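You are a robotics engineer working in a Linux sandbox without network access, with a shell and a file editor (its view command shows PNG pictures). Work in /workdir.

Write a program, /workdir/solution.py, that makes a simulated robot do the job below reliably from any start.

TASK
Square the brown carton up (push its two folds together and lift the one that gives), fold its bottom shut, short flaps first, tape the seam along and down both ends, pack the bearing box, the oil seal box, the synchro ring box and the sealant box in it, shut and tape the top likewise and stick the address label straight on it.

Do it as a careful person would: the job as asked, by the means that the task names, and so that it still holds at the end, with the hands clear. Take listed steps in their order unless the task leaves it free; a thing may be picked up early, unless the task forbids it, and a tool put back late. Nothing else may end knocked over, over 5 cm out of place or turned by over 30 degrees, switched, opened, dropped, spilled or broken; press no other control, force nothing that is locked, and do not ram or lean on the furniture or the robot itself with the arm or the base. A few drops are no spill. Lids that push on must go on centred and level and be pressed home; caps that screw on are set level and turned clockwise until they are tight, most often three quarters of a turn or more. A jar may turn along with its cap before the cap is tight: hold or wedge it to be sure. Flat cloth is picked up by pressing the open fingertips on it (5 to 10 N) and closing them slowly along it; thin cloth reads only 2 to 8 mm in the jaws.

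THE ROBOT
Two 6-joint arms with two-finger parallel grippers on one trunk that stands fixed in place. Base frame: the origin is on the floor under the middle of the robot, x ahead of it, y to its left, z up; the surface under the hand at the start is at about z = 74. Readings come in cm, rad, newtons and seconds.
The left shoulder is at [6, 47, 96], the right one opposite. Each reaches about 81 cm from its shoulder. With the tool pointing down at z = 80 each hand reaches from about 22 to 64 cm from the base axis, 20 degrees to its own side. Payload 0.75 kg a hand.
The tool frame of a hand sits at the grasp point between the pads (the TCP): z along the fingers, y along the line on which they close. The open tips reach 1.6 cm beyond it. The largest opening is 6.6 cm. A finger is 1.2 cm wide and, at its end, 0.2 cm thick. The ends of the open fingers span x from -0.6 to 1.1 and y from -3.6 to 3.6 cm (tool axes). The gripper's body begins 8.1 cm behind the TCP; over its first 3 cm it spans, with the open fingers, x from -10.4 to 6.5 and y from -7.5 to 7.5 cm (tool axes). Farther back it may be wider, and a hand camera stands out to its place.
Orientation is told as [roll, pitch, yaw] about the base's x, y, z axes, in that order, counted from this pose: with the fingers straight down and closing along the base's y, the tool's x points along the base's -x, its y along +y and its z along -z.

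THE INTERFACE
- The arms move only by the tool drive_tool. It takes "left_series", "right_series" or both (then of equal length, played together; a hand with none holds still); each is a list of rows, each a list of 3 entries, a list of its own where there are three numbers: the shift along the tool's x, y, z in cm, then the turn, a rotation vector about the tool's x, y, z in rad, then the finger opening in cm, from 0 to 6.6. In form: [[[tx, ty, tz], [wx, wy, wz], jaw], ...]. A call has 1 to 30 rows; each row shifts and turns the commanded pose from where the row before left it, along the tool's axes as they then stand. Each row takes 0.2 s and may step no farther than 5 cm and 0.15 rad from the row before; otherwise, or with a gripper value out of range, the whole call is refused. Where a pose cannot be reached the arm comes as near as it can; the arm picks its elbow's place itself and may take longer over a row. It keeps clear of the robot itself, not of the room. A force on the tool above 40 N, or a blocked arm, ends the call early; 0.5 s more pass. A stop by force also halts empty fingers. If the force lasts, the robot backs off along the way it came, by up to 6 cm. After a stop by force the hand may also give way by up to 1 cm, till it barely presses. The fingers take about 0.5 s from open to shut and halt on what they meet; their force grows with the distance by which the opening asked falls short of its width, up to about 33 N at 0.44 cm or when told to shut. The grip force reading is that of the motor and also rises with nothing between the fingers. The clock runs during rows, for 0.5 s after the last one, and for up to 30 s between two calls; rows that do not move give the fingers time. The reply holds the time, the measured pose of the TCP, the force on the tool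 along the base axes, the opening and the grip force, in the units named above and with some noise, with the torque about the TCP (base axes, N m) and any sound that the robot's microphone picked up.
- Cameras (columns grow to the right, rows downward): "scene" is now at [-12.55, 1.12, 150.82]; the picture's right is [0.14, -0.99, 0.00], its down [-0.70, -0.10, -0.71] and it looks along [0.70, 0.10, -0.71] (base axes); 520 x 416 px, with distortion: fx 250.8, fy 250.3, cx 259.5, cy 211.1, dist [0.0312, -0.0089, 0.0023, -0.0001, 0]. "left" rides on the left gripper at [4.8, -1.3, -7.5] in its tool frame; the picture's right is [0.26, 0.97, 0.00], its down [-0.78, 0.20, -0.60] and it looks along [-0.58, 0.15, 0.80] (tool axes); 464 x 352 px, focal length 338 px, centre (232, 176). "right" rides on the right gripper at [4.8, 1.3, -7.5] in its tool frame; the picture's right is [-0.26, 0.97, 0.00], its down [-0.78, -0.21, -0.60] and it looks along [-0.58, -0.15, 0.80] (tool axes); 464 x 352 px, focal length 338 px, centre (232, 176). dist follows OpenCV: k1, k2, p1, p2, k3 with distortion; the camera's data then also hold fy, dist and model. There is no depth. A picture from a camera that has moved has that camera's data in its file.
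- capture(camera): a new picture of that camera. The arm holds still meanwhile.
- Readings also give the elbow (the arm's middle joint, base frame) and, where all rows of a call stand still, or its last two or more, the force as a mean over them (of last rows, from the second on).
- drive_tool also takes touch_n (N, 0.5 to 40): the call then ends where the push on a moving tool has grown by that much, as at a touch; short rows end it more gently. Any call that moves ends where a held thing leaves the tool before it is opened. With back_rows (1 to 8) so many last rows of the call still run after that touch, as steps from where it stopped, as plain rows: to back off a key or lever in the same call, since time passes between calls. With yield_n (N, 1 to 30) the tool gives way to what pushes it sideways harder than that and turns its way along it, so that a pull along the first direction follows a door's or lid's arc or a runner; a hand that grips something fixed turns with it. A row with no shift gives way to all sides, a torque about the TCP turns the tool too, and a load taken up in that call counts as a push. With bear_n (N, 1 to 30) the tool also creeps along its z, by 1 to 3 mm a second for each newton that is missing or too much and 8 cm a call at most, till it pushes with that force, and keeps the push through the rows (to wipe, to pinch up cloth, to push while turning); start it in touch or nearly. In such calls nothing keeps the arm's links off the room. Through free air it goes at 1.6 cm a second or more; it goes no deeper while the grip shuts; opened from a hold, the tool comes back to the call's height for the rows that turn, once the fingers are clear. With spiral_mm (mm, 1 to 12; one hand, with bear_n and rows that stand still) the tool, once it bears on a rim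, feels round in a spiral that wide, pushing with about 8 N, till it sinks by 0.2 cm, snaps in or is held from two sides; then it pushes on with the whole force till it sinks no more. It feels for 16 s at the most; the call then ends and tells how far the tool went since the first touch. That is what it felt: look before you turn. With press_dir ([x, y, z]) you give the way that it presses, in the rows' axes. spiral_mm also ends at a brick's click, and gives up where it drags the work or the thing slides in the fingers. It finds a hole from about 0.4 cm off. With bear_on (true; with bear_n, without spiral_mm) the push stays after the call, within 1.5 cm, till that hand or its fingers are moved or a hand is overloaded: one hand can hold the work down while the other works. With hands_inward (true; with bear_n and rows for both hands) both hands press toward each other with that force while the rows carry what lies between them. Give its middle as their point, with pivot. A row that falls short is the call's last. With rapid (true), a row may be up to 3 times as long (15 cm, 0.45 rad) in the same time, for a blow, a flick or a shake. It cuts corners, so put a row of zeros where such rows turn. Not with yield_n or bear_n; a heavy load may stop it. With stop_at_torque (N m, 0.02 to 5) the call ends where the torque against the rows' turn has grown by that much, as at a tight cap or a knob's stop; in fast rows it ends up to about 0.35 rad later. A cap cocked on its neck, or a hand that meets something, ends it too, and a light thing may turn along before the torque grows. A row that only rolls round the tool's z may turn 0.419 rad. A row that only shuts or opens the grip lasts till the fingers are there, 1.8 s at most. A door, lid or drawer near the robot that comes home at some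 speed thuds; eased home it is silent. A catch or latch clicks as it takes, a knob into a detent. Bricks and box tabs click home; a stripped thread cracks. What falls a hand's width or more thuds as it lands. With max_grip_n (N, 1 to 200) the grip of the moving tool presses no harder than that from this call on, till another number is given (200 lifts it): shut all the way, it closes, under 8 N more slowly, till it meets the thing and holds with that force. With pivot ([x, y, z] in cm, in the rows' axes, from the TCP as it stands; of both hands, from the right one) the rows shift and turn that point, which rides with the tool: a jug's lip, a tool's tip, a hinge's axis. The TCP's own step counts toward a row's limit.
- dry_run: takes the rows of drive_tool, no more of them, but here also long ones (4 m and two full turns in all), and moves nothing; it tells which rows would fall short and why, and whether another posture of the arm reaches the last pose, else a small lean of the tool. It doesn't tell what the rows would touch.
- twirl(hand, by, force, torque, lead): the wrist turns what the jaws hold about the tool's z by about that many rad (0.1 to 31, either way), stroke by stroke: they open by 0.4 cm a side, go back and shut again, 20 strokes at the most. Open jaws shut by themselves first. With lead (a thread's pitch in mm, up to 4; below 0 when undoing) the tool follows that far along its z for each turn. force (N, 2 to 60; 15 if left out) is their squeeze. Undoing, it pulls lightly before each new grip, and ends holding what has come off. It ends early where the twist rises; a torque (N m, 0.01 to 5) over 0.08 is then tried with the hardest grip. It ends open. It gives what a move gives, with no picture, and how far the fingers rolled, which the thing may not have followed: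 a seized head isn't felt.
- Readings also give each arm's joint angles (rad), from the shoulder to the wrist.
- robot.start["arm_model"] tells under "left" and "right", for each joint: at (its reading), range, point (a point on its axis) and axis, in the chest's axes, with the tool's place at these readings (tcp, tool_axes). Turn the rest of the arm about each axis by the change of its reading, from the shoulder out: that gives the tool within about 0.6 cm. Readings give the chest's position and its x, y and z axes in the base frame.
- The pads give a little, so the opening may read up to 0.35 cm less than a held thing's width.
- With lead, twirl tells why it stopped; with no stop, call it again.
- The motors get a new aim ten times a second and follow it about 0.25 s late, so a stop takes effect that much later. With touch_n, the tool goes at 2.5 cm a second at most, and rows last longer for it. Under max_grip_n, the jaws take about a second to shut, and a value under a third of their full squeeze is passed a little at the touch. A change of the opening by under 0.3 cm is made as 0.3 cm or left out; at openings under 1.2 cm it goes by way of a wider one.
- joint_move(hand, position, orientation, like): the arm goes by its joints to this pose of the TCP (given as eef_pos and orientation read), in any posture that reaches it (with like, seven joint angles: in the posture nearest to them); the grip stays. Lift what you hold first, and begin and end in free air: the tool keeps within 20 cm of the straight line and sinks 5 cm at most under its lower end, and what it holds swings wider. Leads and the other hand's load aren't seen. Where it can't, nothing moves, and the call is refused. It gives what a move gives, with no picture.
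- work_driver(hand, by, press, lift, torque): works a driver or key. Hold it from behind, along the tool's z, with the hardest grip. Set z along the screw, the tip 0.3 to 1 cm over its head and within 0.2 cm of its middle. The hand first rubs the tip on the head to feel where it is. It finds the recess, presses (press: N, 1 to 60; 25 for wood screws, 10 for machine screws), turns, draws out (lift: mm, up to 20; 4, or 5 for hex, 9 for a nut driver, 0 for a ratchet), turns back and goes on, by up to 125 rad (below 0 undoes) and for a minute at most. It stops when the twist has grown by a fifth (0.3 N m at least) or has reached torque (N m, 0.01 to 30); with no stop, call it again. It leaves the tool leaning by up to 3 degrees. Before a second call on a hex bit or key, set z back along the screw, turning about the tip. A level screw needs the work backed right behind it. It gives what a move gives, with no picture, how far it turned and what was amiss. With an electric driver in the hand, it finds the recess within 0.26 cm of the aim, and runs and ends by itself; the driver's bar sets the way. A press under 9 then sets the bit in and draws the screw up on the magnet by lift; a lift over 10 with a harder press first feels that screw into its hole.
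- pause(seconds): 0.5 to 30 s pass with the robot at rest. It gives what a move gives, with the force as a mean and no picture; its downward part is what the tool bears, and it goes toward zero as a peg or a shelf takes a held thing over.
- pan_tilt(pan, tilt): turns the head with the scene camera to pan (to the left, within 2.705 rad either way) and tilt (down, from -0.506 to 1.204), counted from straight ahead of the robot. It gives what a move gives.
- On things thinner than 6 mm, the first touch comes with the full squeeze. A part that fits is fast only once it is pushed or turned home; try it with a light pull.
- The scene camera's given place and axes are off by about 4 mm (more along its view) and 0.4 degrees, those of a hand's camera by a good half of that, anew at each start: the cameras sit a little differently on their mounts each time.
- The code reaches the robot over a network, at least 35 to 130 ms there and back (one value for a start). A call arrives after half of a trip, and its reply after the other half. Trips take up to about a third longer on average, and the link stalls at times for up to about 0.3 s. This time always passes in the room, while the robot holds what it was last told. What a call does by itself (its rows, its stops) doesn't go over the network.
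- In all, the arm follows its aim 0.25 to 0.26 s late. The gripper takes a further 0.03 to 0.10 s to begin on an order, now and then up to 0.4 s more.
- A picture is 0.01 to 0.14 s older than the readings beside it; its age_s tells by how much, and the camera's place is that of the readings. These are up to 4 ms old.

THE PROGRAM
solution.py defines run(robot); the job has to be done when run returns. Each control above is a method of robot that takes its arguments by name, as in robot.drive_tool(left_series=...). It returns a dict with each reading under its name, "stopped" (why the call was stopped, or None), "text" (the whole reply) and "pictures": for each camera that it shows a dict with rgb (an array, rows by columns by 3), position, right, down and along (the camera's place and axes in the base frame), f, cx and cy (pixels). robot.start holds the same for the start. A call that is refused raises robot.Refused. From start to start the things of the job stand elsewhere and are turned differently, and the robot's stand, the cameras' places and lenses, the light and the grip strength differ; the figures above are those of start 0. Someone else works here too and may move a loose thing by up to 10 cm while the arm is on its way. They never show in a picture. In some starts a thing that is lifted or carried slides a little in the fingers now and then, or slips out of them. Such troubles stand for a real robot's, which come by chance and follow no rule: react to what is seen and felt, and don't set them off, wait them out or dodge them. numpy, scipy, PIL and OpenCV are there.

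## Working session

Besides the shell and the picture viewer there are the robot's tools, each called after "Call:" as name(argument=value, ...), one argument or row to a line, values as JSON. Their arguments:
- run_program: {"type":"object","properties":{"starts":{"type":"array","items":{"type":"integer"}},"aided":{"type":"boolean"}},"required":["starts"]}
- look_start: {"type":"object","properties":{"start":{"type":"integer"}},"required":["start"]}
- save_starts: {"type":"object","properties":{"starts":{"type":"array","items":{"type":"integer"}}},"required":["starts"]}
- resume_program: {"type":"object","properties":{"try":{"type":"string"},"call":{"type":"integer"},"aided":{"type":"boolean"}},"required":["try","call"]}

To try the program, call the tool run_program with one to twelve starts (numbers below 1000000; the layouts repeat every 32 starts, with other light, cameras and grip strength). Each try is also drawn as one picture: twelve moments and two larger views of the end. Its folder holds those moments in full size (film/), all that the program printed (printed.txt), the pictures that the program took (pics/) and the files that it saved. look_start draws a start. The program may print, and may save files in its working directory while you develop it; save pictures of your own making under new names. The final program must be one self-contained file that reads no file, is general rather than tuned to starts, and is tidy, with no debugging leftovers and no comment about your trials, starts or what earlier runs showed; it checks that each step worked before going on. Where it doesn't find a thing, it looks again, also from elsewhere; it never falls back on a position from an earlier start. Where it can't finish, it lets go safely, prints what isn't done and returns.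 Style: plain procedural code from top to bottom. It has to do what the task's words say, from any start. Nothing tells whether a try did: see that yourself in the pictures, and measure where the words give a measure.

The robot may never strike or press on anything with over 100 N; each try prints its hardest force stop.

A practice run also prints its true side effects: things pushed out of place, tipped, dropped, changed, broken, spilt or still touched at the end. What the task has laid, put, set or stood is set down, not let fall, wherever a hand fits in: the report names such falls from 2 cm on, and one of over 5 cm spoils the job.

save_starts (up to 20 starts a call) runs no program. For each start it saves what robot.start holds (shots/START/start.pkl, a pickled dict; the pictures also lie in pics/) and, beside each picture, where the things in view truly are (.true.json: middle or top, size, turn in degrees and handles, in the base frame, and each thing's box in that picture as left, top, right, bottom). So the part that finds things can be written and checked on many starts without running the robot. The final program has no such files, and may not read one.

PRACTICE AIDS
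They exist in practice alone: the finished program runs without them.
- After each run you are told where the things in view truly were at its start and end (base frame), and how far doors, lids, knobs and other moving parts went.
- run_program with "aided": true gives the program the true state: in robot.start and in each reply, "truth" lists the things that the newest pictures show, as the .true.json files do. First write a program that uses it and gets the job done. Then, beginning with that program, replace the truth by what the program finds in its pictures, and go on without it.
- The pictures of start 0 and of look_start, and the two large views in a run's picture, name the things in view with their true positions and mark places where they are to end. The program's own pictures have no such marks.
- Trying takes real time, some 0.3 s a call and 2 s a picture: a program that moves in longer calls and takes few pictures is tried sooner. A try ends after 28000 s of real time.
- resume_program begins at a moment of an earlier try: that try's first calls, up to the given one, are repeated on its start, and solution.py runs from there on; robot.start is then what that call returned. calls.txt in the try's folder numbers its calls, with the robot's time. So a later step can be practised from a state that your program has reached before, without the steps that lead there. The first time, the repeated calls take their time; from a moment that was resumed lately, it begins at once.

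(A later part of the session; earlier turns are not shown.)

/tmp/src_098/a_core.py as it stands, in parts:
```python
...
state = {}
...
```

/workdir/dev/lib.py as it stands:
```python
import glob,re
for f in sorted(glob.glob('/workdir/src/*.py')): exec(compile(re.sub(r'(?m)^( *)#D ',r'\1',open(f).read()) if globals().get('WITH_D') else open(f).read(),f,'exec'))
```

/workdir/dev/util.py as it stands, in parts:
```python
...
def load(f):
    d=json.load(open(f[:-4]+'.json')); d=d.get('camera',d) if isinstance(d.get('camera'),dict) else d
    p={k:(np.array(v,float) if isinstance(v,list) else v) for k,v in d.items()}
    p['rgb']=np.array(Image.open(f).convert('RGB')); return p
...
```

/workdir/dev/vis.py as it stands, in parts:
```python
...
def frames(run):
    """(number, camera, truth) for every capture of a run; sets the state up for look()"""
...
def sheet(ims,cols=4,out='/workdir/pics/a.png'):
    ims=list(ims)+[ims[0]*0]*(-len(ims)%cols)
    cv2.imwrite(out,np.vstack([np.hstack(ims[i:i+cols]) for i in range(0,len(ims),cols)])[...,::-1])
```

```bash
cd /workdir; sed -n 150,424p src/a_core.py
```

```text
    centres, radii = arm_balls(hand, q)
    nearest = np.full(len(centres), 99.0)
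    for middle, axes, size in map(state['obstacles'].get, names or state['obstacles']):
        outside = np.abs((centres - middle) @ axes) - np.asarray(size) / 2
        distance = np.linalg.norm(np.maximum(outside, 0), axis=2) + np.minimum(outside.max(2), 0)
        nearest = np.minimum(nearest, (distance - radii).min(1))
    others, other_radii = arm_balls(other(hand), joints(other(hand)))
    between = np.linalg.norm(centres[:, :, None] - others[0], axis=3) - radii[:, None] - other_radii
    return np.minimum(nearest, between.min((1, 2)))


# ---------------------------------------------------------------- readings

def other(hand):
    return 'left' if hand == 'right' else 'right'


def measured(hand):
    reply = state['reply']
    return (np.array(reply[hand + '_eef_pos'], float),
            Rotation.from_euler('xyz', reply[hand + '_orientation']).as_matrix() @ POINTING_DOWN)


def tip(hand):
    p, R = measured(hand)
    return p + TCP_TO_TIP * R[:, 2]


def gap(hand):
    return state['reply'][hand + '_finger_gap']


def joints(hand):
    q = state['reply'][hand + '_joint angles']
    sign = -SIDE[hand]
    return vec(sign * q[0], q[1], q[3], sign * q[4], q[5], sign * q[6])


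# ---------------------------------------------------------------- motion
# For each hand, 'goal' is the pose wanted, 'trim' the shift and turn added to it against sag and
# friction, 'sag' the part of that which it needs in free air, and 'aim' the pose that the robot was last told.

def begin(robot):
    state.update(robot=robot, reply=robot.start, goal={}, aim={}, trim={}, sag={}, heard='', jaw={h: OPEN for h in HANDS})
    state.update({'camera error': np.zeros(6), 'white balance': 1.0, 'slide error': 0.0, 'fallen': set(), 'packed': {}})
    state['obstacles'] = {'table': (vec(60, 0, TABLE - 10), np.eye(3), (200, 300, 20)),
                          'robot base': (vec(-2.2, 0, 73.3), np.eye(3), (40, 120, 20)),
                          'leaflet and wall': (vec(92, 0, 90), np.eye(3), (40, 300, 32))}
    for hand in HANDS:
        restart(hand, measured(hand))


def restart(hand, pose):
    state['goal'][hand] = state['aim'][hand] = pose
    state['trim'][hand] = np.zeros(6)
    state['sag'][hand] = 0.0


def drive(paths, **options):
    """Play rows of (position, axes, opening) for one hand or both; returns why the robot stopped, if it did."""
    for first in range(0, max(map(len, paths.values())), 30):
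        series = {}
        for hand, path in paths.items():
            rows = []
            for p1, R1, jaw in path[first:first + 30]:
                p, R = state['aim'][hand]
                rows.append([(R.T @ (p1 - p)).tolist(), rotvec(R.T @ R1).tolist(), float(jaw)])
                state['aim'][hand] = (p1, R1)
            series[hand + '_series'] = rows
        reply = state['reply'] = state['robot'].drive_tool(**series, **options)
        state['heard'] += ''.join(line for line in reply['text'].splitlines() if line.startswith('heard'))
        if reply['stopped'] or 'out of reach' in reply['text']:
            for hand in paths:
                restart(hand, measured(hand))
            if reply['stopped']:
                keep_pressing([hand for hand in HANDS if hand not in paths])
            return reply['stopped'] or 'out of reach'
    return None


def keep_pressing(hands):
    """A stop lets both arms go slack; give a hand that had no part in it its push back."""
    for hand in hands:
        (p, R), (p_now, R_now) = state['aim'][hand], measured(hand)
        step = [(R_now.T @ (p - state['sag'][hand] * UP - p_now) / 4).tolist(), [0.0] * 3, float(state['jaw'][hand])]
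        state['aim'][hand] = (p, R_now)
        state['reply'] = state['robot'].drive_tool(**{hand + '_series': [step] * 4})
        if state['reply']['stopped']:
            for either in HANDS:
                restart(either, measured(either))


def move(speed=12.0, spin=0.6, **arguments):
    """Straight moves: left= and right= take a pose (position, axes[, opening]) or a list of them."""
    routes = {h: arguments.pop(h) for h in HANDS if h in arguments}
    routes = {h: [route] if isinstance(route, tuple) else route for h, route in routes.items()}
    last = {h: state['aim'][h] for h in routes}
    paths = {h: [] for h in routes}
    for i in range(max(map(len, routes.values()))):
        steps = {}
        for hand, route in routes.items():
            p, R, *jaw = route[min(i, len(route) - 1)]
            state['goal'][hand], trim = (p, R), state['trim'][hand]
            state['jaw'][hand] = jaw[0] if jaw else state['jaw'][hand]
            R = Rotation.from_rotvec(trim[3:]).as_matrix() @ R
            steps[hand] = (p + trim[:3] - last[hand][0], rotvec(last[hand][1].T @ R))
        seconds = max(max(np.linalg.norm(d) / speed, np.linalg.norm(w) / spin) for d, w in steps.values())
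        count = max(1, int(np.ceil(seconds / 0.2)))
        for hand, (d, w) in steps.items():
            p, R = last[hand][:2]
            paths[hand] += [(p + d * k / count, R @ Rotation.from_rotvec(w * k / count).as_matrix(), state['jaw'][hand])
                            for k in range(1, count + 1)]
            last[hand] = paths[hand][-1]
    return drive(paths, **arguments)


def correct(hand, pressing=(), gain=0.8):
    """Add what the hand misses its goal by to its trim, except along the directions in which it presses."""
    (p, R), (p_now, R_now) = state['goal'][hand], measured(hand)
    miss = p - p_now
    for direction in pressing:
        miss = miss - direction * (miss @ direction)
    limit = np.repeat([6.5, 0.15], 3)
    state['trim'][hand] = np.clip(state['trim'][hand] + gain * np.r_[miss, rotvec(R @ R_now.T)], -limit, limit)
    if not pressing:
        state['sag'][hand] = np.clip(state['trim'][hand][2], 0, 1.3)


def steer(hand, poses, speed=8.0, pressing=()):
    """Go through the poses one call at a time, correcting after each. Joint friction alone can stop a call, so
    a stopped one is tried once more."""
    for pose in poses:
        trim = state['trim'][hand]
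        if move(speed, **{hand: pose}):
            state['trim'][hand] = trim
            if move(speed / 2, **{hand: pose}):
                return
        correct(hand, pressing)


def stand_firm(hand):
    """Let a hand that presses on something push back against what moves it aside."""
    if np.linalg.norm(level(measured(hand)[0] - state['goal'][hand][0])) > 0.25:
        correct(hand, [UP], 1.0)
        move(5, **{hand: state['goal'][hand]})


def press_down(hand, depth=4.2):
    """Aim a hand that rests on something so far below where it is, or less far where that is too much.
    Where it then stands becomes its goal."""
    goal, trim = state['goal'][hand], state['trim'][hand].copy()
    for _ in range(5):
        trim[2] = measured(hand)[0][2] - depth - goal[0][2]
        state['trim'][hand] = trim.copy()
        if move(4, **{hand: goal}):
            depth *= 0.85
        elif measured(hand)[0][2] - state['aim'][hand][0][2] > depth - 0.4:
            break
    aside = level(measured(hand)[0] - state['goal'][hand][0])
    state['goal'][hand] = shifted(hand, aside)
    state['trim'][hand][:3] -= aside


def bear_down(hand, pose):
    """Keep the push that the hand exerts, and add to it till the hand is down at the pose; tells whether it is nearly."""
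    state['trim'][hand][:3] = state['aim'][hand][0] - pose[0]
    for _ in range(3):
        if move(5, **{hand: pose}) or measured(hand)[0][2] < pose[0][2] + 0.15:
            break
        correct(hand, gain=1.0)
    return measured(hand)[0][2] < pose[0][2] + 0.6


def shifted(hand, by, *jaw):
    p, R = state['goal'][hand]
    return (p + by, R) + jaw


def withdraw(hand, *shifts):
    """Take a hand away through shifts from where it is; where the arm can't go straight, by its joints."""
    p, R = state['goal'][hand]
    if move(8, **{hand: [(p + shift, R) for shift in shifts]}):
        for shift in shifts:
            if (p + shift)[2] > measured(hand)[0][2] + 1:
                joint_move(hand, raised(hand, joints_for(hand, p + shift, R, joints(hand)[4] < 0), 0))


def set_jaw(hand, opening, **options):
    state['jaw'][hand] = opening
    return drive({hand: [state['aim'][hand] + (opening,)] * 4}, **options)


def joint_move(hand, q):
    """Go to joint angles along a straight line in joint space, in halves where the robot refuses the whole."""
    p, R, _ = arm_at(hand, q)
    sign = -SIDE[hand]
    like = [float(a) for a in (sign * q[0], q[1], 0.0, q[2], sign * q[3], q[4], sign * q[5])]
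    try:
        state['reply'] = state['robot'].joint_move(
            hand=hand, position=p[0].tolist(), like=like,
            orientation=Rotation.from_matrix(R[0] @ POINTING_DOWN).as_euler('xyz').tolist())
    except state['robot'].Refused as refusal:
        if np.abs(q - joints(hand)).max() < 0.4:
            raise Again('the %s arm has no way on: %s' % (hand, refusal))
        joint_move(hand, (q + joints(hand)) / 2)
        joint_move(hand, q)
        return
    restart(hand, measured(hand) if state['reply']['stopped'] else (p[0], R[0]))
    if state['reply']['stopped']:
        keep_pressing([other(hand)])


def raised(hand, q, lift):
    """Joint angles with the tool higher up, and drawn toward the shoulder as far as that takes."""
    p, R, _ = arm_at(hand, q)
    wrist = p[0] - WRIST_TO_TCP * R[0][:, 2] + lift * UP - SHOULDER[hand]
    wrist[:2] *= min(1.0, np.sqrt(max(57.0 ** 2 - wrist[2] ** 2, 400)) / np.hypot(*wrist[:2]))
    lifted = joints_for(hand, SHOULDER[hand] + wrist + WRIST_TO_TCP * R[0][:, 2], R[0], q[4] < 0)
    if np.abs(lifted[3:] - q[3:]).max() > 1.2 or lifted[4] > 2.1 or np.abs(lifted[3:]).max() > 3.05:
        lifted[3:] = q[3:]
    return lifted


def travel(hand, pose, flip=False):
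    """Go from free air to a pose in free air, lifting the way as far as it takes to pass clear of everything."""
    if slack(hand, *pose[:2], flip) < -0.1:
        raise Failed('the %s arm does not reach %s' % (hand, np.round(pose[0])))
    start, end = joints(hand), joints_for(hand, *pose[:2], flip)
    along = np.linspace(0, 1, 24)[:, None]
    at_start, at_end = clearance(hand, start)[0], clearance(hand, end)[0]
    best = None
    for first, second in sorted(((a, b) for a in range(0, 36, 7) for b in range(0, 36, 7)), key=sum):
        stops = [start] + [raised(hand, q, lift) for q, lift in ((start, first), (end, second)) if lift] + [end]
        q = np.concatenate([a + (b - a) * along for a, b in zip(stops, stops[1:])])
        wanted = np.minimum(4.0, np.minimum(at_start - 0.5 + 6 * np.abs(q - start).max(1),
                                            at_end - 0.5 + 6 * np.abs(q - end).max(1)))
        spare = (clearance(hand, q) - wanted).min()
        if best is None or spare > best[0]:
            best = (spare, stops)
        if spare >= 0:
            break
    for q in best[1][1:]:
        joint_move(hand, q)
    if len(pose) > 2 and pose[2] != state['jaw'][hand]:
        set_jaw(hand, pose[2])


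def park(hand):
    """Put a hand up at its own side, out of the way and out of the scene camera's view of the work."""
    place = vec(30, 50 * SIDE[hand], 108)
    if np.linalg.norm(measured(hand)[0] - place) > 5:
        travel(hand, (place, tilted(heading(0), 0.5)))


def viewing(hand, eye, target):
    """The most comfortable pose that has a hand's camera at one point, looking at another."""
    place, along = vec(4.8, -1.3 * SIDE[hand], -7.5), vec(-0.58, 0.15 * SIDE[hand], 0.8)
    mount = frame(along, vec(0, 1, 0))
    axes = [frame(target - eye, vec(0.6, 0.8, 0)) @ turn(UP, spin) @ mount.T for spin in np.arange(0, 6.2, 0.3)]
    return max(((eye - R @ place, R) for R in axes),
               key=lambda pose: min(slack(hand, *pose), 0.05 * clearance(hand, joints_for(hand, *pose))[0]))


def feel_table(hand, pose, heights=(3.0, 1.5)):
    """Lower a hand to a pose that rests on the table; returns how much higher it reads there than expected."""
    p, R = pose[:2]
    steer(hand, [(p + z * UP, R) for z in heights])
    sunk = []
    for z in np.arange(heights[-1] - 0.7, -3.0, -0.5):
        height = measured(hand)[0][2]
        stopped = move(5, **{hand: (p + z * UP, R)})
        sunk.append(height - measured(hand)[0][2])
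        if stopped or sunk[-1] < 0.1 and (max(sunk) > 0.25 or len(sunk) > 2):
            break
    return measured(hand)[0][2] - p[2]
```

```bash
cd /workdir; python3 /tmp/t38.py 097 098 2>&1 | cut -c1-150
```

```text
097_103 grip 33 nom 8 side 1 roll-tilt 0 2.18/7 2.18/7 2.21/10+
097_103 grip 33 nom 9 side 1 roll-tilt 0 2.18/9+ 2.18/9+ 2.21/9+
097_104 grip 33 nom 9 side -1 roll-tilt 0 2.18/8 2.18/11 2.18/11 2.18/12 2.18/13 2.21/13+
097_112 grip 23 nom 7 side 1 roll-tilt -0 2.20/9 2.26/15 2.32/18 2.35/19 2.38/22 2.46/23
097_112 grip 23 nom 7 side 1 roll-tilt -0 2.20/9 2.29/17 2.29/17 2.35/19 2.41/22 2.46/23
097_113 grip 29 nom 8 side 3 roll-tilt -0 2.17/5 2.17/7 2.17/8 2.17/9 2.20/10 2.20/11+
097_113 grip 29 nom 7 side 0 roll-tilt -0 2.17/6 2.17/8 2.17/10 2.17/10 2.24/12 2.27/13+
097_115 grip 29 nom 8 side 1 roll-tilt -0 2.16/6 2.16/8 2.16/9 2.16/10 2.20/11 2.20/12+
097_115 grip 28 nom 8 side 1 roll-tilt -0 2.16/6 2.16/9 2.16/9 2.20/10 2.20/11 2.23/13+
097_118 grip 33 nom 8 side 2 roll-tilt -0 2.16/5 2.16/5 2.16/6 2.16/8 2.16/8 2.20/9+
097_118 grip 33 nom 8 side 1 roll-tilt 0 2.16/5 2.16/5 2.16/7 2.16/8 2.20/9+
097_121 grip 25 nom 7 side 0 roll-tilt 0 2.17/9 2.21/14 2.25/15 2.29/17 2.35/18 2.40/21
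097_121 grip 25 nom 7 side 0 roll-tilt -0 2.17/9 2.20/13 2.24/15 2.30/17 2.36/19 2.42/21
097_125 grip 27 nom 7 side 2 roll-tilt -0 2.18/4 2.18/7 2.18/8 2.21/9 2.28/12 2.31/13+
097_125 grip 27 nom 7 side 3 roll-tilt 0 2.18/4 2.18/8 2.18/8 2.21/9 2.28/11 2.31/13+
097_126 grip 25 nom 8 side -0 roll-tilt -0 2.18/7 2.18/7 2.18/9 2.18/11 2.18/11 2.24/12+
098_109 grip 33 nom 5 side 1 roll-tilt 0 2.16/3 2.16/3 2.16/4 2.16/4 2.19/3+
098_109 grip 33 nom 4 side 2 roll-tilt -0 2.16/4 2.16/4 2.16/4 2.16/4 2.22/4+
098_112 grip 23 nom -2 side 1 roll-tilt -0 2.20/9 2.20/10 2.23/10 2.26/10 2.29/9 2.35/10+
098_112 grip 23 nom -2 side 1 roll-tilt -0 2.20/9 2.20/9 2.20/9 2.26/10 2.32/10 2.35/10+
098_117 grip 29 nom 6 side 1 roll-tilt -0 2.17/11 2.17/11 2.17/12 2.20/11+
098_117 grip 33 nom 5 side 2 roll-tilt -0 2.17/10 2.17/10 2.17/10 2.17/10 2.20/10+
098_121 grip 25 nom -4 side 1 roll-tilt -0 2.18/8 2.23/9 2.28/9 2.31/9 2.36/9 2.42/10+
098_121 grip 25 nom -5 side -0 roll-tilt -0 2.17/8 2.29/9 2.31/9 2.37/9 2.42/10 2.48/10
098_123 grip 33 nom 6 side 0 roll-tilt -0 2.17/6 2.17/6 2.17/7 2.20/6+
098_123 grip 32 nom 8 side -0 roll-tilt 0 2.17/7 2.17/7 2.17/8+
098_125 grip 27 nom -2 side 3 roll-tilt -0 2.18/5 2.18/5 2.21/4 2.24/5 2.31/6 2.38/6+
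098_125 grip 26 nom -2 side 4 roll-tilt -0 2.18/4 2.18/5 2.24/5 2.28/5 2.31/5 2.35/5+
098_126 grip 24 nom 2 side 0 roll-tilt -0 2.18/7 2.18/7 2.18/8 2.18/8 2.18/8 2.24/8+
098_126 grip 25 nom 2 side 0 roll-tilt -0 2.18/8 2.18/8 2.18/7 2.18/7 2.21/8 2.27/8+
098_128 grip 24 nom -2 side 1 roll-tilt -0 2.17/8 2.17/7 2.17/7 2.25/8 2.26/7 2.33/8+
098_128 grip 24 nom -2 side 1 roll-tilt -0 2.17/9 2.17/7 2.17/7 2.21/7 2.23/7 2.29/7+
098_129 grip 32 nom 3 side 2 roll-tilt -0 2.17/5 2.17/5 2.17/6 2.17/6 2.17/5 2.19/6+
098_129 grip 32 nom 2 side 3 roll-tilt 0 2.17/5 2.17/5 2.17/5 2.17/4 2.17/4 2.20/4+
098_130 grip 33 nom 4 side 5 roll-tilt -0 2.16/4 2.16/4 2.19/5 2.24/5 2.27/4+
098_130 grip 33 nom 6 side 4 roll-tilt -0 2.16/3 2.16/3 2.16/4 2.19/4+
/098_90 grip 33 nom 0 side -3 roll-tilt -0 2.18/11 2.18/9 2.18/9 2.18/9 2.18/9 2.24/9+
/098_90 grip 30 nom 0 side -2 roll-tilt -0 2.18/11 2.18/9 2.18/9 2.18/9 2.18/9 2.24/9+
```

```bash
cd /workdir; cat src/f_pack.py; F="^#5[0-9][0-9] " W=170 N=60 dev/o.sh 98 117
```

```text
# ---------------------------------------------------------------- packing

# Three boxes go on the carton's floor, so far along it, and the long one on top of the first two
SLOTS, UPPER_SLOT = (-6.3, 0.0, 6.5), -3.0


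def splay_long_flaps():
    """Bend both long flaps outward at once, so that a hand passes between them. The right fingers hook theirs from
    above; the left ones, which have farther to reach, lie flatter and bear on the edge."""
    def on_flap(hand, share, above=0.0):
        tilt, press = (1.05, 1.5) if hand == 'left' else (0.45, 0.3)
        start = state['carton'][hand] + 9 * (hand == 'right')
        return on_long_flap(hand, *carton_pose(), start + share * (-44 - start), -above or press, -2, 2.0, FLAP, tilt)

    state['folds'].update(left=(-42, 9), right=(-42, 9))
    see_flaps()
    for hand in HANDS:
        travel(hand, on_flap(hand, 0, 5.5))
    confirm_carton()
    for hand in HANDS:
        steer(hand, [on_flap(hand, 0, above) for above in (3.5, 2)])
    for share in (0, 0.3, 0.55, 0.8, 1):
        move(6, **{hand: on_flap(hand, share) for hand in HANDS})
        for hand in HANDS:
            correct(hand, [UP], 0.5)
        #D brief('splay', *HANDS)
    for share, above in ((0.6, 1), (0.5, 6)):
        move(6, **{hand: on_flap(hand, share, above) for hand in HANDS})
    expect_carton(left=-20, right=-22)
    see_flaps()
    need(max(state['carton']['left'], state['carton']['right']) < -10, 'the long flaps do not stay apart')


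def ready_for_packing():
    persist(splay_long_flaps)
    if state['carton']['place'][1] > free_place(packing=True)[1] + 3:
        persist(slide_carton, free_place(packing=True), WORK_YAW)


def gripping(top, yaw, size, tilt, off=0.0):
    """The pose that holds a box, given by the middle of its top; the box stands out by off on the camera's side."""
    return tip_at(top - off * heading(yaw) - min(size[2] - 0.75, 2.2) * UP, tilted(heading(yaw), tilt, np.pi))


def ease(hand, pose):
    """How comfortably a hand gets down to a pose; below 0 it doesn't."""
    p, R = pose[:2]
    return min(slack(hand, p, R), slack(hand, p + 7 * UP, R), 0.1 * clearance(hand, joints_for(hand, p + 3 * UP, R))[0], 0.25)


def grip_yaws(yaw, size):
    return yaw + np.arange(0, 2 * np.pi, np.pi / 2 if size[0] == size[1] else np.pi)


def relay_spot():
    """A free place on the table that both hands reach."""
    spots = np.array([(x, y, TABLE) for x in np.arange(32, 46.0) for y in np.arange(-22, 14.0, 0.5)])
    room = [weight * (reach - np.linalg.norm(level(spots - SHOULDER[hand]), axis=1))
            for hand, weight, reach in (('right', 0.3, 57), ('left', 0.2, 66))]
    room += [plan_distance(spots, name) - margin for name, margin in (('board', 5), ('carton', 6))]
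    return spots[np.min(room, 0).argmax()]


def need_box(name, held):
    if not held:
        state['fallen'].add(name)
        raise Again('the %s is not well in the hand' % name)


def pick(hand, name, top, yaw, size, tilt, off):
    """Take a box from above, by where the hand's own camera sees it, first from farther off and then from close by.
    A finger that lands on the box shifts the hand; the next try is the other way."""
    above = lambda height: gripping(top + height * UP, yaw, size, tilt, off)
    depth = top[2] - above(0)[0][2] + TCP_TO_TIP
    p, R = above(depth + 6)
    glance = R @ turn((0, 1, 0), 0.11)
    travel(hand, (p + WRIST_TO_TCP * (glance - R)[:, 2], glance, OPEN))
    for reach, heights in ((4.5, (3.3, 2.8)), (2.5, (1.8,))):
        seen = see_box_closely(hand, name, top, yaw, size, reach)
        #D print('pick', name, hand, 'top', top, 'close', seen and (seen[0] - top, np.degrees(seen[1] - yaw).round()), 'true', true_of(name)); mark()
        if seen is not None and np.linalg.norm(level(seen[0] - top)) < reach:
            top, yaw = level(seen[0]) + top[2] * UP, seen[1]
        elif reach < 3:
            state['fallen'].discard(name)
            raise Again('the %s is not as it seemed from afar' % name)
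        steer(hand, [above(depth + height) for height in heights], 6)
    aside = None
    for shift in (0.6, -1.1, 0.0):
        steer(hand, [above(depth + height) for height in (1.3, 1.0, 0.8)], 6)
        trim = state['trim'][hand]
        steer(hand, [above(depth - 0.5), above(0)], 6)
        (p, R), p_now = above(0), measured(hand)[0]
        if p_now[2] - p[2] < 0.62 * depth:
            break
        #D print('landed on the box', (p_now - p) @ R)
        aside = np.sign((p - p_now) @ R[:, 1]) * R[:, 1] if aside is None else aside
        state['trim'][hand], top = trim, top + shift * aside
        move(6, **{hand: shifted(hand, (depth + 2.2) * UP)})
    else:
        raise Again('the fingers do not get round the %s' % name)
    set_jaw(hand, 0)
    #D print('gap', gap(hand), true_of(name))
    need_box(name, abs(gap(hand) + 0.1 - size[1]) < 0.8)
    move(**{hand: shifted(hand, 7 * UP)})
    need_box(name, gap(hand) > 1.2)


def set_down(hand, name, pose, above):
    p, R = pose
    need_box(name, gap(hand) > 1.2)
    for z in (above - 1, 3, 1.2, 0.4, 0.0):
        steer(hand, [(p + z * UP, R)])
        if gap(hand) < 1.2 or z < 2 and measured(hand)[0][2] > state['aim'][hand][0][2]:
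            break
    #D print('down', true_of(name))
    held = gap(hand)
    set_jaw(hand, min(OPEN, held + 1.7))
    move(**{hand: (p + above * UP, R)})
    need_box(name, held > 1.2)


def relay(name, top, yaw, size):
    """Bring a box within the right hand's reach."""
    spot = relay_spot() + size[2] * UP
    _, at_pick, at_spot, tilt = max(
        (min(ease('left', gripping(top, a, size, tilt)), ease('left', gripping(spot, b, size, tilt))) - 0.1 * abs(tilt), a, b, tilt)
        for tilt in (0, 0.15, -0.15, 0.3, -0.3, 0.45, -0.45) for a in grip_yaws(yaw, size) for b in np.arange(0, 6.2, np.pi / 4))
    #D print('relay', spot, round(_, 2), tilt)
    pick('left', name, top, at_pick, size, tilt, 0.0)
    travel('left', gripping(spot + 7 * UP, at_spot, size, tilt))
    set_down('left', name, gripping(spot, at_spot, size, tilt), 7)
    park('left')


def in_carton(name):
    """Whether the right hand's camera, over the open carton, sees a box's colour on the carton's floor."""
    middle, f = carton_pose()
    if np.linalg.norm(level(measured('right')[0] - middle)) > 9:
        travel('right', viewing('right', middle + 27 * UP - 3 * f, middle) + (OPEN,))
    picture = look('right')
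    floor = np.array([(x, y, -2.5) for x in np.arange(-10, 10.1, 0.5) for y in np.arange(-7, 7.1, 0.5)])
    seen = sample(coloured(picture, BOXES[name][0]), project(picture, middle + floor @ turn(UP, bearing(f)).T)).sum() / 4
    #D print('in carton', name, seen, true_of(name))
    return seen > 2.5


def slot_for(size):
    """Where a box goes along the carton, and how high what it lies on there is. A box on its edge goes where none
    comes on top."""
    if size[0] > 2 * size[1]:
        return UPPER_SLOT, max(state['packed'].get(slot, 2.0) for slot in SLOTS[:2])
    free = [slot for slot in SLOTS if slot not in state['packed']]
    return free[-1 if size[2] > size[1] else 0], 0.0


def pack(name):
    if loose_box(look(), name) is None and in_carton(name):
        state['packed'][slot_for(BOXES[name][1])[0]] = BOXES[name][1][2]
        return
    for relayed in (False, True):
        top, yaw, size = see_box(name)
        along, rest = slot_for(size)
        off, lean = (1.2, 0.12) if abs(along) > 5 else (0.0, 0.0)
        ease_there, at_pick, tilt = max((ease('right', gripping(top, a, size, t, off)) - 0.2 * abs(t - lean), a, t)
                                        for t in lean + vec(0, -0.12, 0.12) for a in grip_yaws(yaw, size))
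        #D print(name, top, size, 'right ease %.2f' % ease_there)
        if ease_there > 0.03 or relayed:
            break
        park('right')
        relay(name, top, yaw, size)
    pick('right', name, top, at_pick, size, tilt, off)
    for _ in range(2):
        see_carton()
        middle, f = carton_pose()
        place = level(middle) + along * f + (TABLE + 2 * CARD + rest + size[2]) * UP
        pose = gripping(place, bearing(f if along > 0 else -f), size, lean, off)
        above = TABLE + 21 + size[2] - place[2]
        if np.linalg.norm(measured('right')[0] - pose[0] - above * UP) > 3:
            travel('right', (pose[0] + above * UP, pose[1]))
    set_down('right', name, pose, above)
    need(in_carton(name), 'the %s is not in the carton' % name)
    state['packed'][along] = size[2]
== 117
#504 SAW [38.3 -22.6] yaw 7 0.45 walls 92 right -16 far -4 left -28 near 6 | c [38.6 -22.9 79.3] yaw 7 up -0/89 th 90 bB89 bT-15 lB90
MARK 8 packing the bearing box call 504 t 640 cpu 31
bearing box [52.15 25.34 77.1] (5.2, 5.2, 2.2) right ease -0.35
relay [32 -3.5 76.2] 0.07 0
 close miss 0.4 fill 0.99
pick bearing box left top [52.15 25.34 77.1] close (array([-0.17, 0.12, -0.16]), 1.0) true ([52.0, 25.4, 76.0], 98.0, 0)
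 close miss 0.3 fill 1.00
pick bearing box left top [51.99 25.46 77.1] close (array([-0.09, -0.11, -0.15]), -0.0) true ([52.0, 25.4, 76.0], 98.0, 0)
gap 5.12 ([52.1, 25.4, 76.0], 98.0, 0)
down ([32.3, -3.1, 75.2], 134.0, 2)
bearing box [32.3 -3.02 76.2] (5.2, 5.2, 2.2) right ease 0.25
 close miss 0.3 fill 1.00
pick bearing box right top [32.3 -3.02 76.2] close (array([-0.57, -0.26, 0.31]), -6.0) true ([32.3, -3.1, 75.1], 134.0, 0)
 close miss 0.5 fill 1.00
pick bearing box right top [31.72 -3.28 76.2] close (array([0.12, -0.07, 0.3]), -1.0) true ([32.3, -3.1, 75.1], 134.0, 0)
gap 5.17 ([32.3, -3.1, 75.1], 134.0, 0)
#548 SAW [38.3 -22.7] yaw 7 0.38 | c [38.6 -22.9 79.4] yaw 7 up 0/89 th 90 bB89 fB89 fT-28 rB90
#552 SAW [38.3 -22.6] yaw 7 0.41 | c [38.6 -22.9 79.4] yaw 7 up 0/89 th 90 bB89 bT-15 fB89 fT-28
down ([32.4, -23.5, 76.6], 104.0, 2)
in carton bearing box 5.5 ([32.1, -23.1, 75.9], 104.0, 1)
MARK 9 packing the oil seal box call 559 t 705 cpu 35
oil seal box [52.33 15.78 76.9] (5.5, 5.5, 2.0) right ease -0.35
relay [32 -3.5 76] 0.07 0
 close miss 0.5 fill 0.99
pick oil seal box left top [52.33 15.78 76.9] close (array([0.01, -0.03, -0.06]), 1.0) true ([52.3, 15.8, 75.9], 89.0, 0)
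 close miss 0.3 fill 1.00
pick oil seal box left top [52.34 15.75 76.9] close (array([-0.07, -0.07, -0.09]), -0.0) true ([52.3, 15.8, 75.9], 89.0, 0)
#573 STOP row 2 (left hand):  48 N 
#575 STOP row 5 (left hand):  50 N 
landed on the box [0.47 -0.12 -2.02]
landed on the box [-0.07 -0.28 -1.22]
#587 STOP row 2 (left hand):  49 N 
#589 STOP row 5 (left hand):  44 N 
landed on the box [0.32 0.34 -2.4]
Once more, as the fingers do not get round the oil seal box
oil seal box [52.11 15.87 76.9] (5.5, 5.5, 2.0) right ease -0.35
relay [32 -3.5 76] 0.06 0
 close miss 0.4 fill 0.99
pick oil seal box left top [52.11 15.87 76.9] close (array([0.02, -0.09, -0.04]), -1.0) true ([52.1, 15.8, 75.9], 89.0, 0)
 close miss 0.4 fill 1.00
pick oil seal box left top [52.14 15.78 76.9] close (array([-0.07, -0.05, -0.08]), -1.0) true ([52.1, 15.8, 75.9], 89.0, 0)
landed on the box [0.29 -0.33 -1.74]
#608 STOP row 1 (left hand):  44 N 
gap 5.3 ([51.5, 15.9, 75.9], 89.0, 0)
down ([32.3, -3.1, 75.1], 134.0, 2)
oil seal box [32.28 -3.08 76] (5.5, 5.5, 2.0) right ease 0.23
 close miss 0.4 fill 0.99
pick oil seal box right top [32.28 -3.08 76] close (array([-0.4 , -0.19, 0.01]), -5.0) true ([32.4, -3.2, 75.0], 134.0, 0)
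 close miss 0.3 fill 1.01
pick oil seal box right top [31.88 -3.26 76] close (array([0.19, -0.32, 0.05]), -1.0) true ([32.4, -3.2, 75.0], 134.0, 0)
gap 5.28 ([32.3, -3.2, 75.0], 134.0, 0)
#643 SAW [38 -22.3] yaw 7 0.38 | c [38.3 -22.4 79.4] yaw 6 up 0/89 th 90 bB89 bT-15 fB89 fT-28 rB90
#647 SAW [38 -22.3] yaw 6 0.43 | c [38.3 -22.4 79.4] yaw 6 up 0/89 th 90 bB89 bT-15 fB89 fT-28 rB90
down ([38.3, -22.1, 76.2], 13.0, 12)
in carton oil seal box 59.75 ([38.2, -22.4, 93.5], 11.0, 5)
MARK 10 packing the synchro ring box call 655 t 814 cpu 39
synchro ring box [37.88 24.33 77.9] (5.6, 5.6, 3.0) right ease -0.35
relay [32 -3 77] 0.07 0
 close miss 0.4 fill 1.00
pick synchro ring box left top [37.88 24.33 77.9] close (array([0.14, 0.1 , -0.15]), 0.0) true ([38.0, 24.4, 76.4], 91.0, 0)
```

```bash
cd /workdir; F="^MARK 10" W=170 N=30 dev/o.sh 98 117; grep -n "def see_box\b" -B2 -A75 src/b_things.py; grep -n "def see_box(" -B45 -A70 src/b_things.py | sed -n 1,10p
```

```text
== 117
MARK 10 packing the synchro ring box call 655 t 814 cpu 39
synchro ring box [37.88 24.33 77.9] (5.6, 5.6, 3.0) right ease -0.35
relay [32 -3 77] 0.07 0
 close miss 0.4 fill 1.00
pick synchro ring box left top [37.88 24.33 77.9] close (array([0.14, 0.1 , -0.15]), 0.0) true ([38.0, 24.4, 76.4], 91.0, 0)
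 close miss 0.4 fill 1.00
pick synchro ring box left top [38.02 24.43 77.9] close (array([-0.13, -0.06, -0.16]), -0.0) true ([38.0, 24.4, 76.4], 91.0, 0)
gap 5.55 ([38.0, 24.4, 76.4], 91.0, 0)
down ([32.3, -2.6, 75.6], 134.0, 2)
synchro ring box [32.27 -2.56 77] (5.6, 5.6, 3.0) right ease 0.25
pick synchro ring box right top [32.27 -2.56 77] close None true ([32.3, -2.6, 75.5], 134.0, 0)
pick synchro ring box right top [32.27 -2.56 77] close None true ([32.3, -2.6, 75.5], 134.0, 0)
Once more, as the synchro ring box is not as it seemed from afar
in carton synchro ring box 0.0 ([32.2, -2.4, 75.5], 134.0, 0)
Stopped, as the synchro ring box is nowhere to be seen 
175-
176-
177:def see_box(name):
178-    return seek('the ' + name, lambda picture: loose_box(picture, name))
179-
180-
181-def see_board():
182-    """Find the board, and the boxes as long as they lie on it."""
183-    picture = look()
184-    if state['packed']:
185-        middle = state['obstacles']['board'][0]
186-    else:
187-        for name in BOXES:
188-            top, yaw, size = loose_box(picture, name) or see_box(name)
189-            state['obstacles'][name] = (top - size[2] / 2 * UP, turn(UP, yaw), size)
190-        middle = np.mean([state['obstacles'][name][0] for name in BOXES], 0)
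191-    model = rigid(cuboid(BOARD[2] / 2 * UP, BOARD)[-1:])
192-    middle, yaw, share = fit_place(picture, model, level(middle) + TABLE * UP, 0.0, 3.0, np.pi / 2)
193-    state['obstacles']['board'] = (middle + 2 * UP, turn(UP, yaw), BOARD[:2] + (4.0,))
194-    #D print('board', middle, np.degrees(yaw).round(), 'share %.2f' % share, true_of('order board'))
195-
196-
197-def survey():
198-    """Take the arms out of view and find the carton, the gun and the label."""
199-    for hand in HANDS:
200-        park(hand)
201-    turn_head(HEAD_PAN)
202-    calibrate()
203-    state['carton'] = dict.fromkeys(FLAP_NAMES + ('lower',), 0.0)
204-    state['carton'].update(walls=2.0, attitude=LYING, place=vec(43, -22, TABLE), yaw=-1.5)
205-    note_carton(seek('the carton', lambda picture: find_carton(picture, {}, 20.0, 0.75)))
206-    see_gun()
207-    see_label()
208-    #D print('gun', state['obstacles']['gun'][0], 'label', state['label'][0])
132-        middle, angle, share = fit_place(picture, rigid(face, 0.7), spot, yaw, 2.0, 0.7, 0.5)
133-        inside, around = (middle + outline(face * scale, picture['position'])[0] @ turn(UP, angle).T for scale in (0.85, 1.3))
134-        found.append((share + share_in(picture, white, inside) - 2 * share_in(picture, white, around), middle, heading(angle)))
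135-    best = max(found, key=lambda entry: entry[0], default=(0,))
136-    #D if DBGV: print('label', [(round(f[0],2), f[1][:2].round()) for f in found])
137-    return best[1:] if best[0] > 0.7 else None
138-
139-
140-def see_held_label(hand, along):
141-    """The middle of the label, which droops from a hand, and the bearing of its length; or None."""
```

```bash
cd /workdir; cat src/b_things.py | sed -n 1,120p; cat src/h_job.py
```

```text
# ---------------------------------------------------------------- seeing the other things

# Each box's colour and size. A box that has been found is given by the middle of its top, its yaw, and its size
# as it lies; one that has slipped out of a hand, as state['fallen'] tells, may stand on its edge.
BOXES = {'bearing box': ('blue', (5.2, 5.2, 2.2)),
         'oil seal box': ('yellow', (5.5, 5.5, 2.0)),
         'synchro ring box': ('green', (5.6, 5.6, 3.0)),
         'sealant box': ('red', (11.5, 3.4, 2.8))}
BOARD = (20.0, 26.0, 0.9)
LABEL_LENGTH, LABEL_WIDTH, FEEDER = 11.4, 7.6, (11.8, 12.0, 7.5)
# The tape gun's frame has its origin in the roller, x from the handle toward the roller and z along the roller.
ROLLER_RADIUS, GUN_HALF_WIDTH = 1.2, 2.9
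HANDLE = cuboid((-22.8, 3.3, 0), (13.4, 2.2, 3.1))
ROLL = vec(-10.7, 6.05, 0)


def find_box(picture, name, region, floor=TABLE + BOARD[2]):
    colour, (length, width, height) = BOXES[name]
    mask = coloured(picture, colour)
    with_print = mask | cv2.dilate(mask, np.ones((9, 9))) & (picture['hsv'][..., 1] < 0.18)
    others = np.max([coloured(picture, other_colour) for other_colour, _ in BOXES.values() if other_colour != colour], 0) > mask
    found = []
    for size in [(length, width, height)] + [(length, height, width)] * (name in state['fallen']):
        for spot in patches(picture, mask, floor + size[2] / 2, region, 3.6, 45):
            spot = (patches(picture, with_print, spot[2], (*spot[:2], size[0] / 2 + 4), 3.6, 45) + [spot])[0]
            middle, yaw, share = fit_place(picture, rigid(cuboid(size[2] / 2 * UP, size)), level(spot) + floor * UP, 0.0, 0.3,
                                           np.pi / (4 if size[0] == size[1] else 2), 0.3)
            inside, around = (middle + outline(cuboid(size[2] / 2 * UP, np.add(size, margin)), picture['position'] - middle)[0]
                              @ turn(UP, yaw).T for margin in (-0.8, 4.0))
            wrong = share_in(picture, mask, around) + share_in(picture, others, inside)
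            found.append((share + share_in(picture, with_print, inside) - 2 * wrong - 0.05 * size[2], middle + size[2] * UP, yaw, size))
    best = max(found, key=lambda entry: entry[0], default=(0,))
    #D if DBGV: print(name, [(round(f[0],2), f[1][:2].round(), f[3][2]) for f in found])
    return best[1:] if best[0] > 0.23 else None


def find_gun(picture, region):
    """The roller's middle and the axes of the gun as it lies on the table, or None."""
    def model(eye):
        return joined((outline(HANDLE - ROLL, eye), circle(2.65 * UP, 5.35), circle(2.65 * UP, 3.6),
                       circle(2.65 * UP - ROLL, ROLLER_RADIUS, 8)))

    red, orange = coloured(picture, 'red'), coloured(picture, 'orange')
    for hub in patches(picture, red, TABLE + 5.5, region, 0, 40):
        if share_in(picture, orange, circle(hub, 4.5)[0]) > 0.5:
            middle, yaw, share = fit_place(picture, model, level(hub) + (TABLE + GUN_HALF_WIDTH) * UP, 0.0, 2.0, 0.9, 0.7)
            G = turn(UP, yaw)
            #D if DBGV: print('gun', share, share_in(picture, red, middle + (0.8 * HANDLE[-1] + 0.2 * HANDLE[-1].mean(0) - ROLL) @ G.T))
            if share > 0.25:
                return middle - G @ ROLL, G
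    return None


def grip_on_gun(hold):
    """The hand's pose in the gun's frame. A hold is the TCP's distance from the roller, and how far the handle at
    the TCP and the roller lie beyond the TCP along the fingers."""
    swing = np.arcsin(np.clip((hold[2] - hold[1]) / hold[0], -0.9, 0.9))
    return vec(-hold[0], 3.3, hold[1]), (turn((0, 1, 0), swing) @ POINTING_DOWN).T


def held_gun(hold):
    """The roller's middle and the gun's axes for a hold, as the right hand stands."""
    (p, R), (grip, axes) = measured('right'), grip_on_gun(hold)
    G = R @ axes.T
    return p - G @ grip, G


def see_handle(hold):
    """The hold on the gun as the hand's camera sees it, or None."""
    picture = look('right')
    p, R = measured('right')
    front = np.array([(x, 3.3 + y * side, z) for x in (-24.5, -16.1) for side in (-1, 1) for y, z in ((0.8, 1.55), (1.1, 1.2), (1.1, -1.2))])

    def corners(trial):
        grip, axes = grip_on_gun(trial)
        return p + trial[4] * R[:, 1] + (front - grip) @ (R @ turn(UP, trial[3]) @ axes.T).T

    red = cv2.morphologyEx(coloured(picture, 'red') & (picture['hsv'][..., 1] > 0.55), cv2.MORPH_OPEN, np.ones((9, 9)))
    rim = max((rim for rim in contours(red) if rim[:, 1].min() < 3), key=len, default=[])
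    if len(rim) < 300:
        return None
    found, miss = fit_silhouette(picture, rim[rim.min(1) > 3][::4], corners, np.r_[hold, 0, 0], vec(1, 1, 3, 0.1, 0.2))
    #D print('   handle', found.round(2), 'miss %.1f' % miss)
    return found[:3] if miss < 3 else None


def see_held_gun(hold):
    """The hold on the gun as the scene camera sees it, edge on, and the share of its outline that is found."""
    picture = look()
    roller, G = held_gun(hold)
    edges = [outline(HANDLE, (picture['position'] - roller) @ G), line((0.8, -0.9, -2.4), (0.8, -0.9, 2.4), 8)]
    for side in (-2.4, 2.4):
        edges += [line((0, -1.2, side), (-6, 1, side), 8), line((-7, 2, side), (-13, 1, side), 8)]
    points, pieces = joined(edges)

    def model(trial):
        roller, G = held_gun(trial)
        return roller + points @ G.T, pieces @ G.T

    return max((fit_edges(picture, model, hold + vec(0, 0, aside), vec(0.8, 0.8, 1.5), (2.5, 1.0)) for aside in (-2.5, 0, 2.5)),
               key=lambda fit: fit[1])


def see_box_closely(hand, name, top, yaw, size, reach):
    """The middle of a box's top and its yaw as a hand's camera sees it from close by, or None."""
    picture = look(hand)
    body = cuboid(-size[2] / 2 * UP, size)[-2:].reshape(-1, 3)
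    corners = lambda place, margin=0.0: place[:3] + (body + margin * level(np.sign(body))) @ turn(UP, place[3]).T
    filled = lambda pixels: cv2.fillConvexPoly(np.zeros(picture['clear'].shape, np.uint8), cv2.convexHull(pixels.astype(np.int32)), 1)
    place = np.r_[top, yaw]
    for _ in range(2):
        mask = coloured(picture, BOXES[name][0]) & filled(project(picture, corners(place, reach)))
        mask = cv2.morphologyEx(mask, cv2.MORPH_OPEN, np.ones((5, 5)))
        if mask.sum() < 3 * pixels_per_cm(picture, top) ** 2:
            return None
        hull = filled(cv2.findNonZero(mask))
        rim = contours(hull)[0][::4]
        rim = rim[(cv2.dilate(mask, np.ones((5, 5)))[rim[:, 1], rim[:, 0]] > 0) & (np.minimum(rim, mask.shape[::-1] - rim).min(1) > 3)]


# ---------------------------------------------------------------- the job

def let_go(hand):
    """Set down what a hand holds, and lift the hand."""
    restart(hand, measured(hand))
    if state['jaw'][hand] == 0 and gap(hand) > 0.2:
        for _ in range(30):
            height = measured(hand)[0][2]
            if move(6, **{hand: shifted(hand, -1.2 * UP)}) or measured(hand)[0][2] - state['goal'][hand][0][2] > 1.0 \
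                    and height - measured(hand)[0][2] < 0.3:
                break
        set_jaw(hand, OPEN)
        restart(hand, measured(hand))
    p, R = measured(hand)
    lift = max((z for z in range(2, 12, 2) if slack(hand, p + z * UP, R, joints(hand)[4] < 0) > 0 and p[2] + z < 112), default=0)
    move(8, **{hand: (p + lift * UP, R)})


def persist(step, *arguments, hands=HANDS):
    """Do a step, beginning it anew with free hands where it hasn't worked."""
    for tries_left in reversed(range(5)):
        try:
            return step(*arguments)
        except Again as trouble:
            if not tries_left:
                raise
            print('Once more, as', trouble)
            for hand in hands:
                let_go(hand)
            for hand in hands:
                park(hand)


def turn_over():
    persist(tip_on_end)
    persist(set_upright)


def run(robot):
    steps = [('finding the things', survey),
             ('making way for the carton', make_way),
             ('squaring the carton up', square_up),
             ('standing it bottom up', stand_up),
             ('keeping the board in its place', make_way),
             ('shutting and taping its bottom', shut_and_tape),
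             ('turning it over', turn_over),
             ('opening its top', ready_for_packing),
             *(('packing the ' + name, pack, name) for name in BOXES),
             ('shutting and taping its top', shut_and_tape),
             ('putting the label on', put_label_on),
             ('pressing the label down', press_label),
             ('seeing the board in its place', make_way)]
    begin(robot)
    for done, (what, *step) in enumerate(steps):
        #D if done < FIRST: continue
        #D if done > LAST: return print('ENDED EARLY as asked')
        try:
            #D mark('%d %s' % (done, what))
            persist(*step)
        except (Failed, robot.Refused) as trouble:
            for hand in HANDS:
                let_go(hand)
            print('Stopped, as %s. Not done: %s.' % (trouble, ', '.join(step[0] for step in steps[done:])))
            return
    print('The job is done.')
```

```bash
cd /workdir; python3 - <<'E'
import pickle,numpy as np
D=pickle.load(open('runs/098_start117/log.pkl','rb'))
for c in D['calls']:
    if 644<=c[0]<=658:
        o=c[4]
        if 'right_eef_pos' in o:
            T={t['name']:t for t in o.get('truth',[])}; t=T.get('oil seal box')
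            print(c[0],c[1],o['right_eef_pos'],o['right_finger_gap'],o['right_grasp_force'],t and (t['centre'],t['yaw'],t.get('tilt')), o['stopped'], [l for l in o['text'].splitlines() if l.startswith('heard')])
        else: print(c[0],c[1])
E
ls runs/098_start117/pics | tail -22; sed -n 1,30p dev/vis.py
```

```text
644 joint_move [31.77, -4.15, 93.53] 5.28 32.9 ([32.2, -4.0, 92.4], 132.0, 4) None []
645 joint_move [38.06, -22.11, 103.22] 5.28 32.6 ([38.4, -22.2, 102.0], 12.0, 12) None []
646 joint_move [37.84, -22.3, 97.16] 5.28 32.7 ([38.2, -22.3, 95.9], 12.0, 12) None []
647 capture
648 drive_tool [37.83, -22.3, 96.17] 5.28 32.9 ([38.2, -22.3, 94.9], 12.0, 12) None []
649 drive_tool [37.9, -22.41, 79.92] 5.28 32.6 ([38.1, -22.1, 78.6], 13.0, 12) None []
650 drive_tool [37.95, -22.37, 78.35] 5.28 32.8 ([38.1, -22.1, 77.0], 13.0, 12) None []
651 drive_tool [38.15, -22.49, 77.55] 5.28 32.6 ([38.3, -22.1, 76.2], 13.0, 12) None []
652 drive_tool [38.21, -22.47, 77.47] 5.28 33.0 ([38.3, -22.1, 76.2], 13.0, 12) None []
653 drive_tool [38.24, -22.52, 77.42] 6.58 0.1 ([38.5, -22.1, 75.5], 12.0, 2) None []
654 drive_tool [37.58, -22.4, 95.33] 6.58 0.0 ([38.2, -22.4, 93.5], 11.0, 5) None []
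655 capture
656 capture
657 capture
658 joint_move [30.02, -49.96, 107.56] 6.58 0.0 ([30.1, -50.4, 105.6], 0.0, 26) None []
695_left.json
695_left.png
698_left.json
698_left.png
718_scene.json
718_scene.png
721_right.json
721_right.png
724_right.json
724_right.png
729_scene.json
729_scene.png
731_right.json
731_right.png
732_scene.json
732_scene.png
735_scene.json
735_scene.png
737_scene.json
737_scene.png
739_scene.json
739_scene.png
WITH_D=globals().get("WITH_D");exec(open("/workdir/dev/lib.py").read())
import json,time,sys
sys.path.insert(0,'/workdir/dev'); from layouts import things, flatpose
class Still:
    def __init__(s,pics): s.pics=pics
    def capture(s,camera): return {'pictures':s.pics}
    def pan_tilt(s,**k): return state['reply']
def shot(s):
    d=pickle.load(open('/workdir/shots/%d/start.pkl'%s,'rb')); r=Still(d['pictures']); r.start=d; begin(r); return things(s)
LOGS={}
def frames(run):
    """(number, camera, truth) for every capture of a run; sets the state up for look()"""
    d=glob.glob('/workdir/runs/%s'%(run if run.endswith('/') else run+'*'))[0]; D=pickle.load(open(d+'/log.pkl','rb')); reply=None
    files=sorted((f for f in glob.glob(d+'/pics/*.png') if '/000_' not in f),key=lambda f:int(f.split('/')[-1].split('_')[0])); caps=[c for c in D['calls'] if c[1]=='capture']
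    k=0
    for n,name,aim,args,out,*_ in D["calls"]:
        if 'left_eef_pos' in out: reply=out
        if name=='capture':
            f=files[k]; k+=1; assert args['camera'] in f,(f,n)
            if reply is None: continue
            pic=json.load(open(f[:-3]+'json')); pic={a:np.array(b) if isinstance(b,list) else b for a,b in pic.items()}; pic['rgb']=cv2.imread(f)[...,::-1].copy()
            r=Still({args['camera']:pic}); r.start=reply; begin(r)
            if n in D['log']: state.update({a:b for a,b in D['log'][n].items() if a not in('reply',)})
            yield n,args['camera'],{t['name'].replace('brown carton ',''):t for t in out.get('truth',[])}
def draw(pic,pts,centre,h=60,size=400,text=''):
    u,v=project(pic,centre).astype(int); im=np.pad(pic['rgb'],((300,300),(300,300),(0,0)))[v+300-h:v+300+h,u+300-h:u+300+h]
    im=cv2.resize(im,(size,size),interpolation=cv2.INTER_CUBIC); k=size/2/h
    for p in (project(pic,pts).reshape(-1,2)-(u-h,v-h)+.5)*k: cv2.circle(im,(int(p[0]),int(p[1])),1,(0,255,255),-1)
    cv2.putText(im,text,(3,14),0,.45,(255,0,255),1); return im
def sheet(ims,cols=4,out='/workdir/pics/a.png'):
```

```bash
cd /workdir; python3 - <<'E'
exec(open('/workdir/dev/vis.py').read())
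ims=[]
for n,cam,T in frames('098_start117'):
    if n>630 and cam=='right':
        p=state['robot'].pics[cam]; im=cv2.resize(p['rgb'],(400,304)); cv2.putText(im,str(n),(3,14),0,.5,(255,0,255),1); ims.append(im)
print(len(ims)); sheet(ims[:6],3)
E
```

```text
6
```

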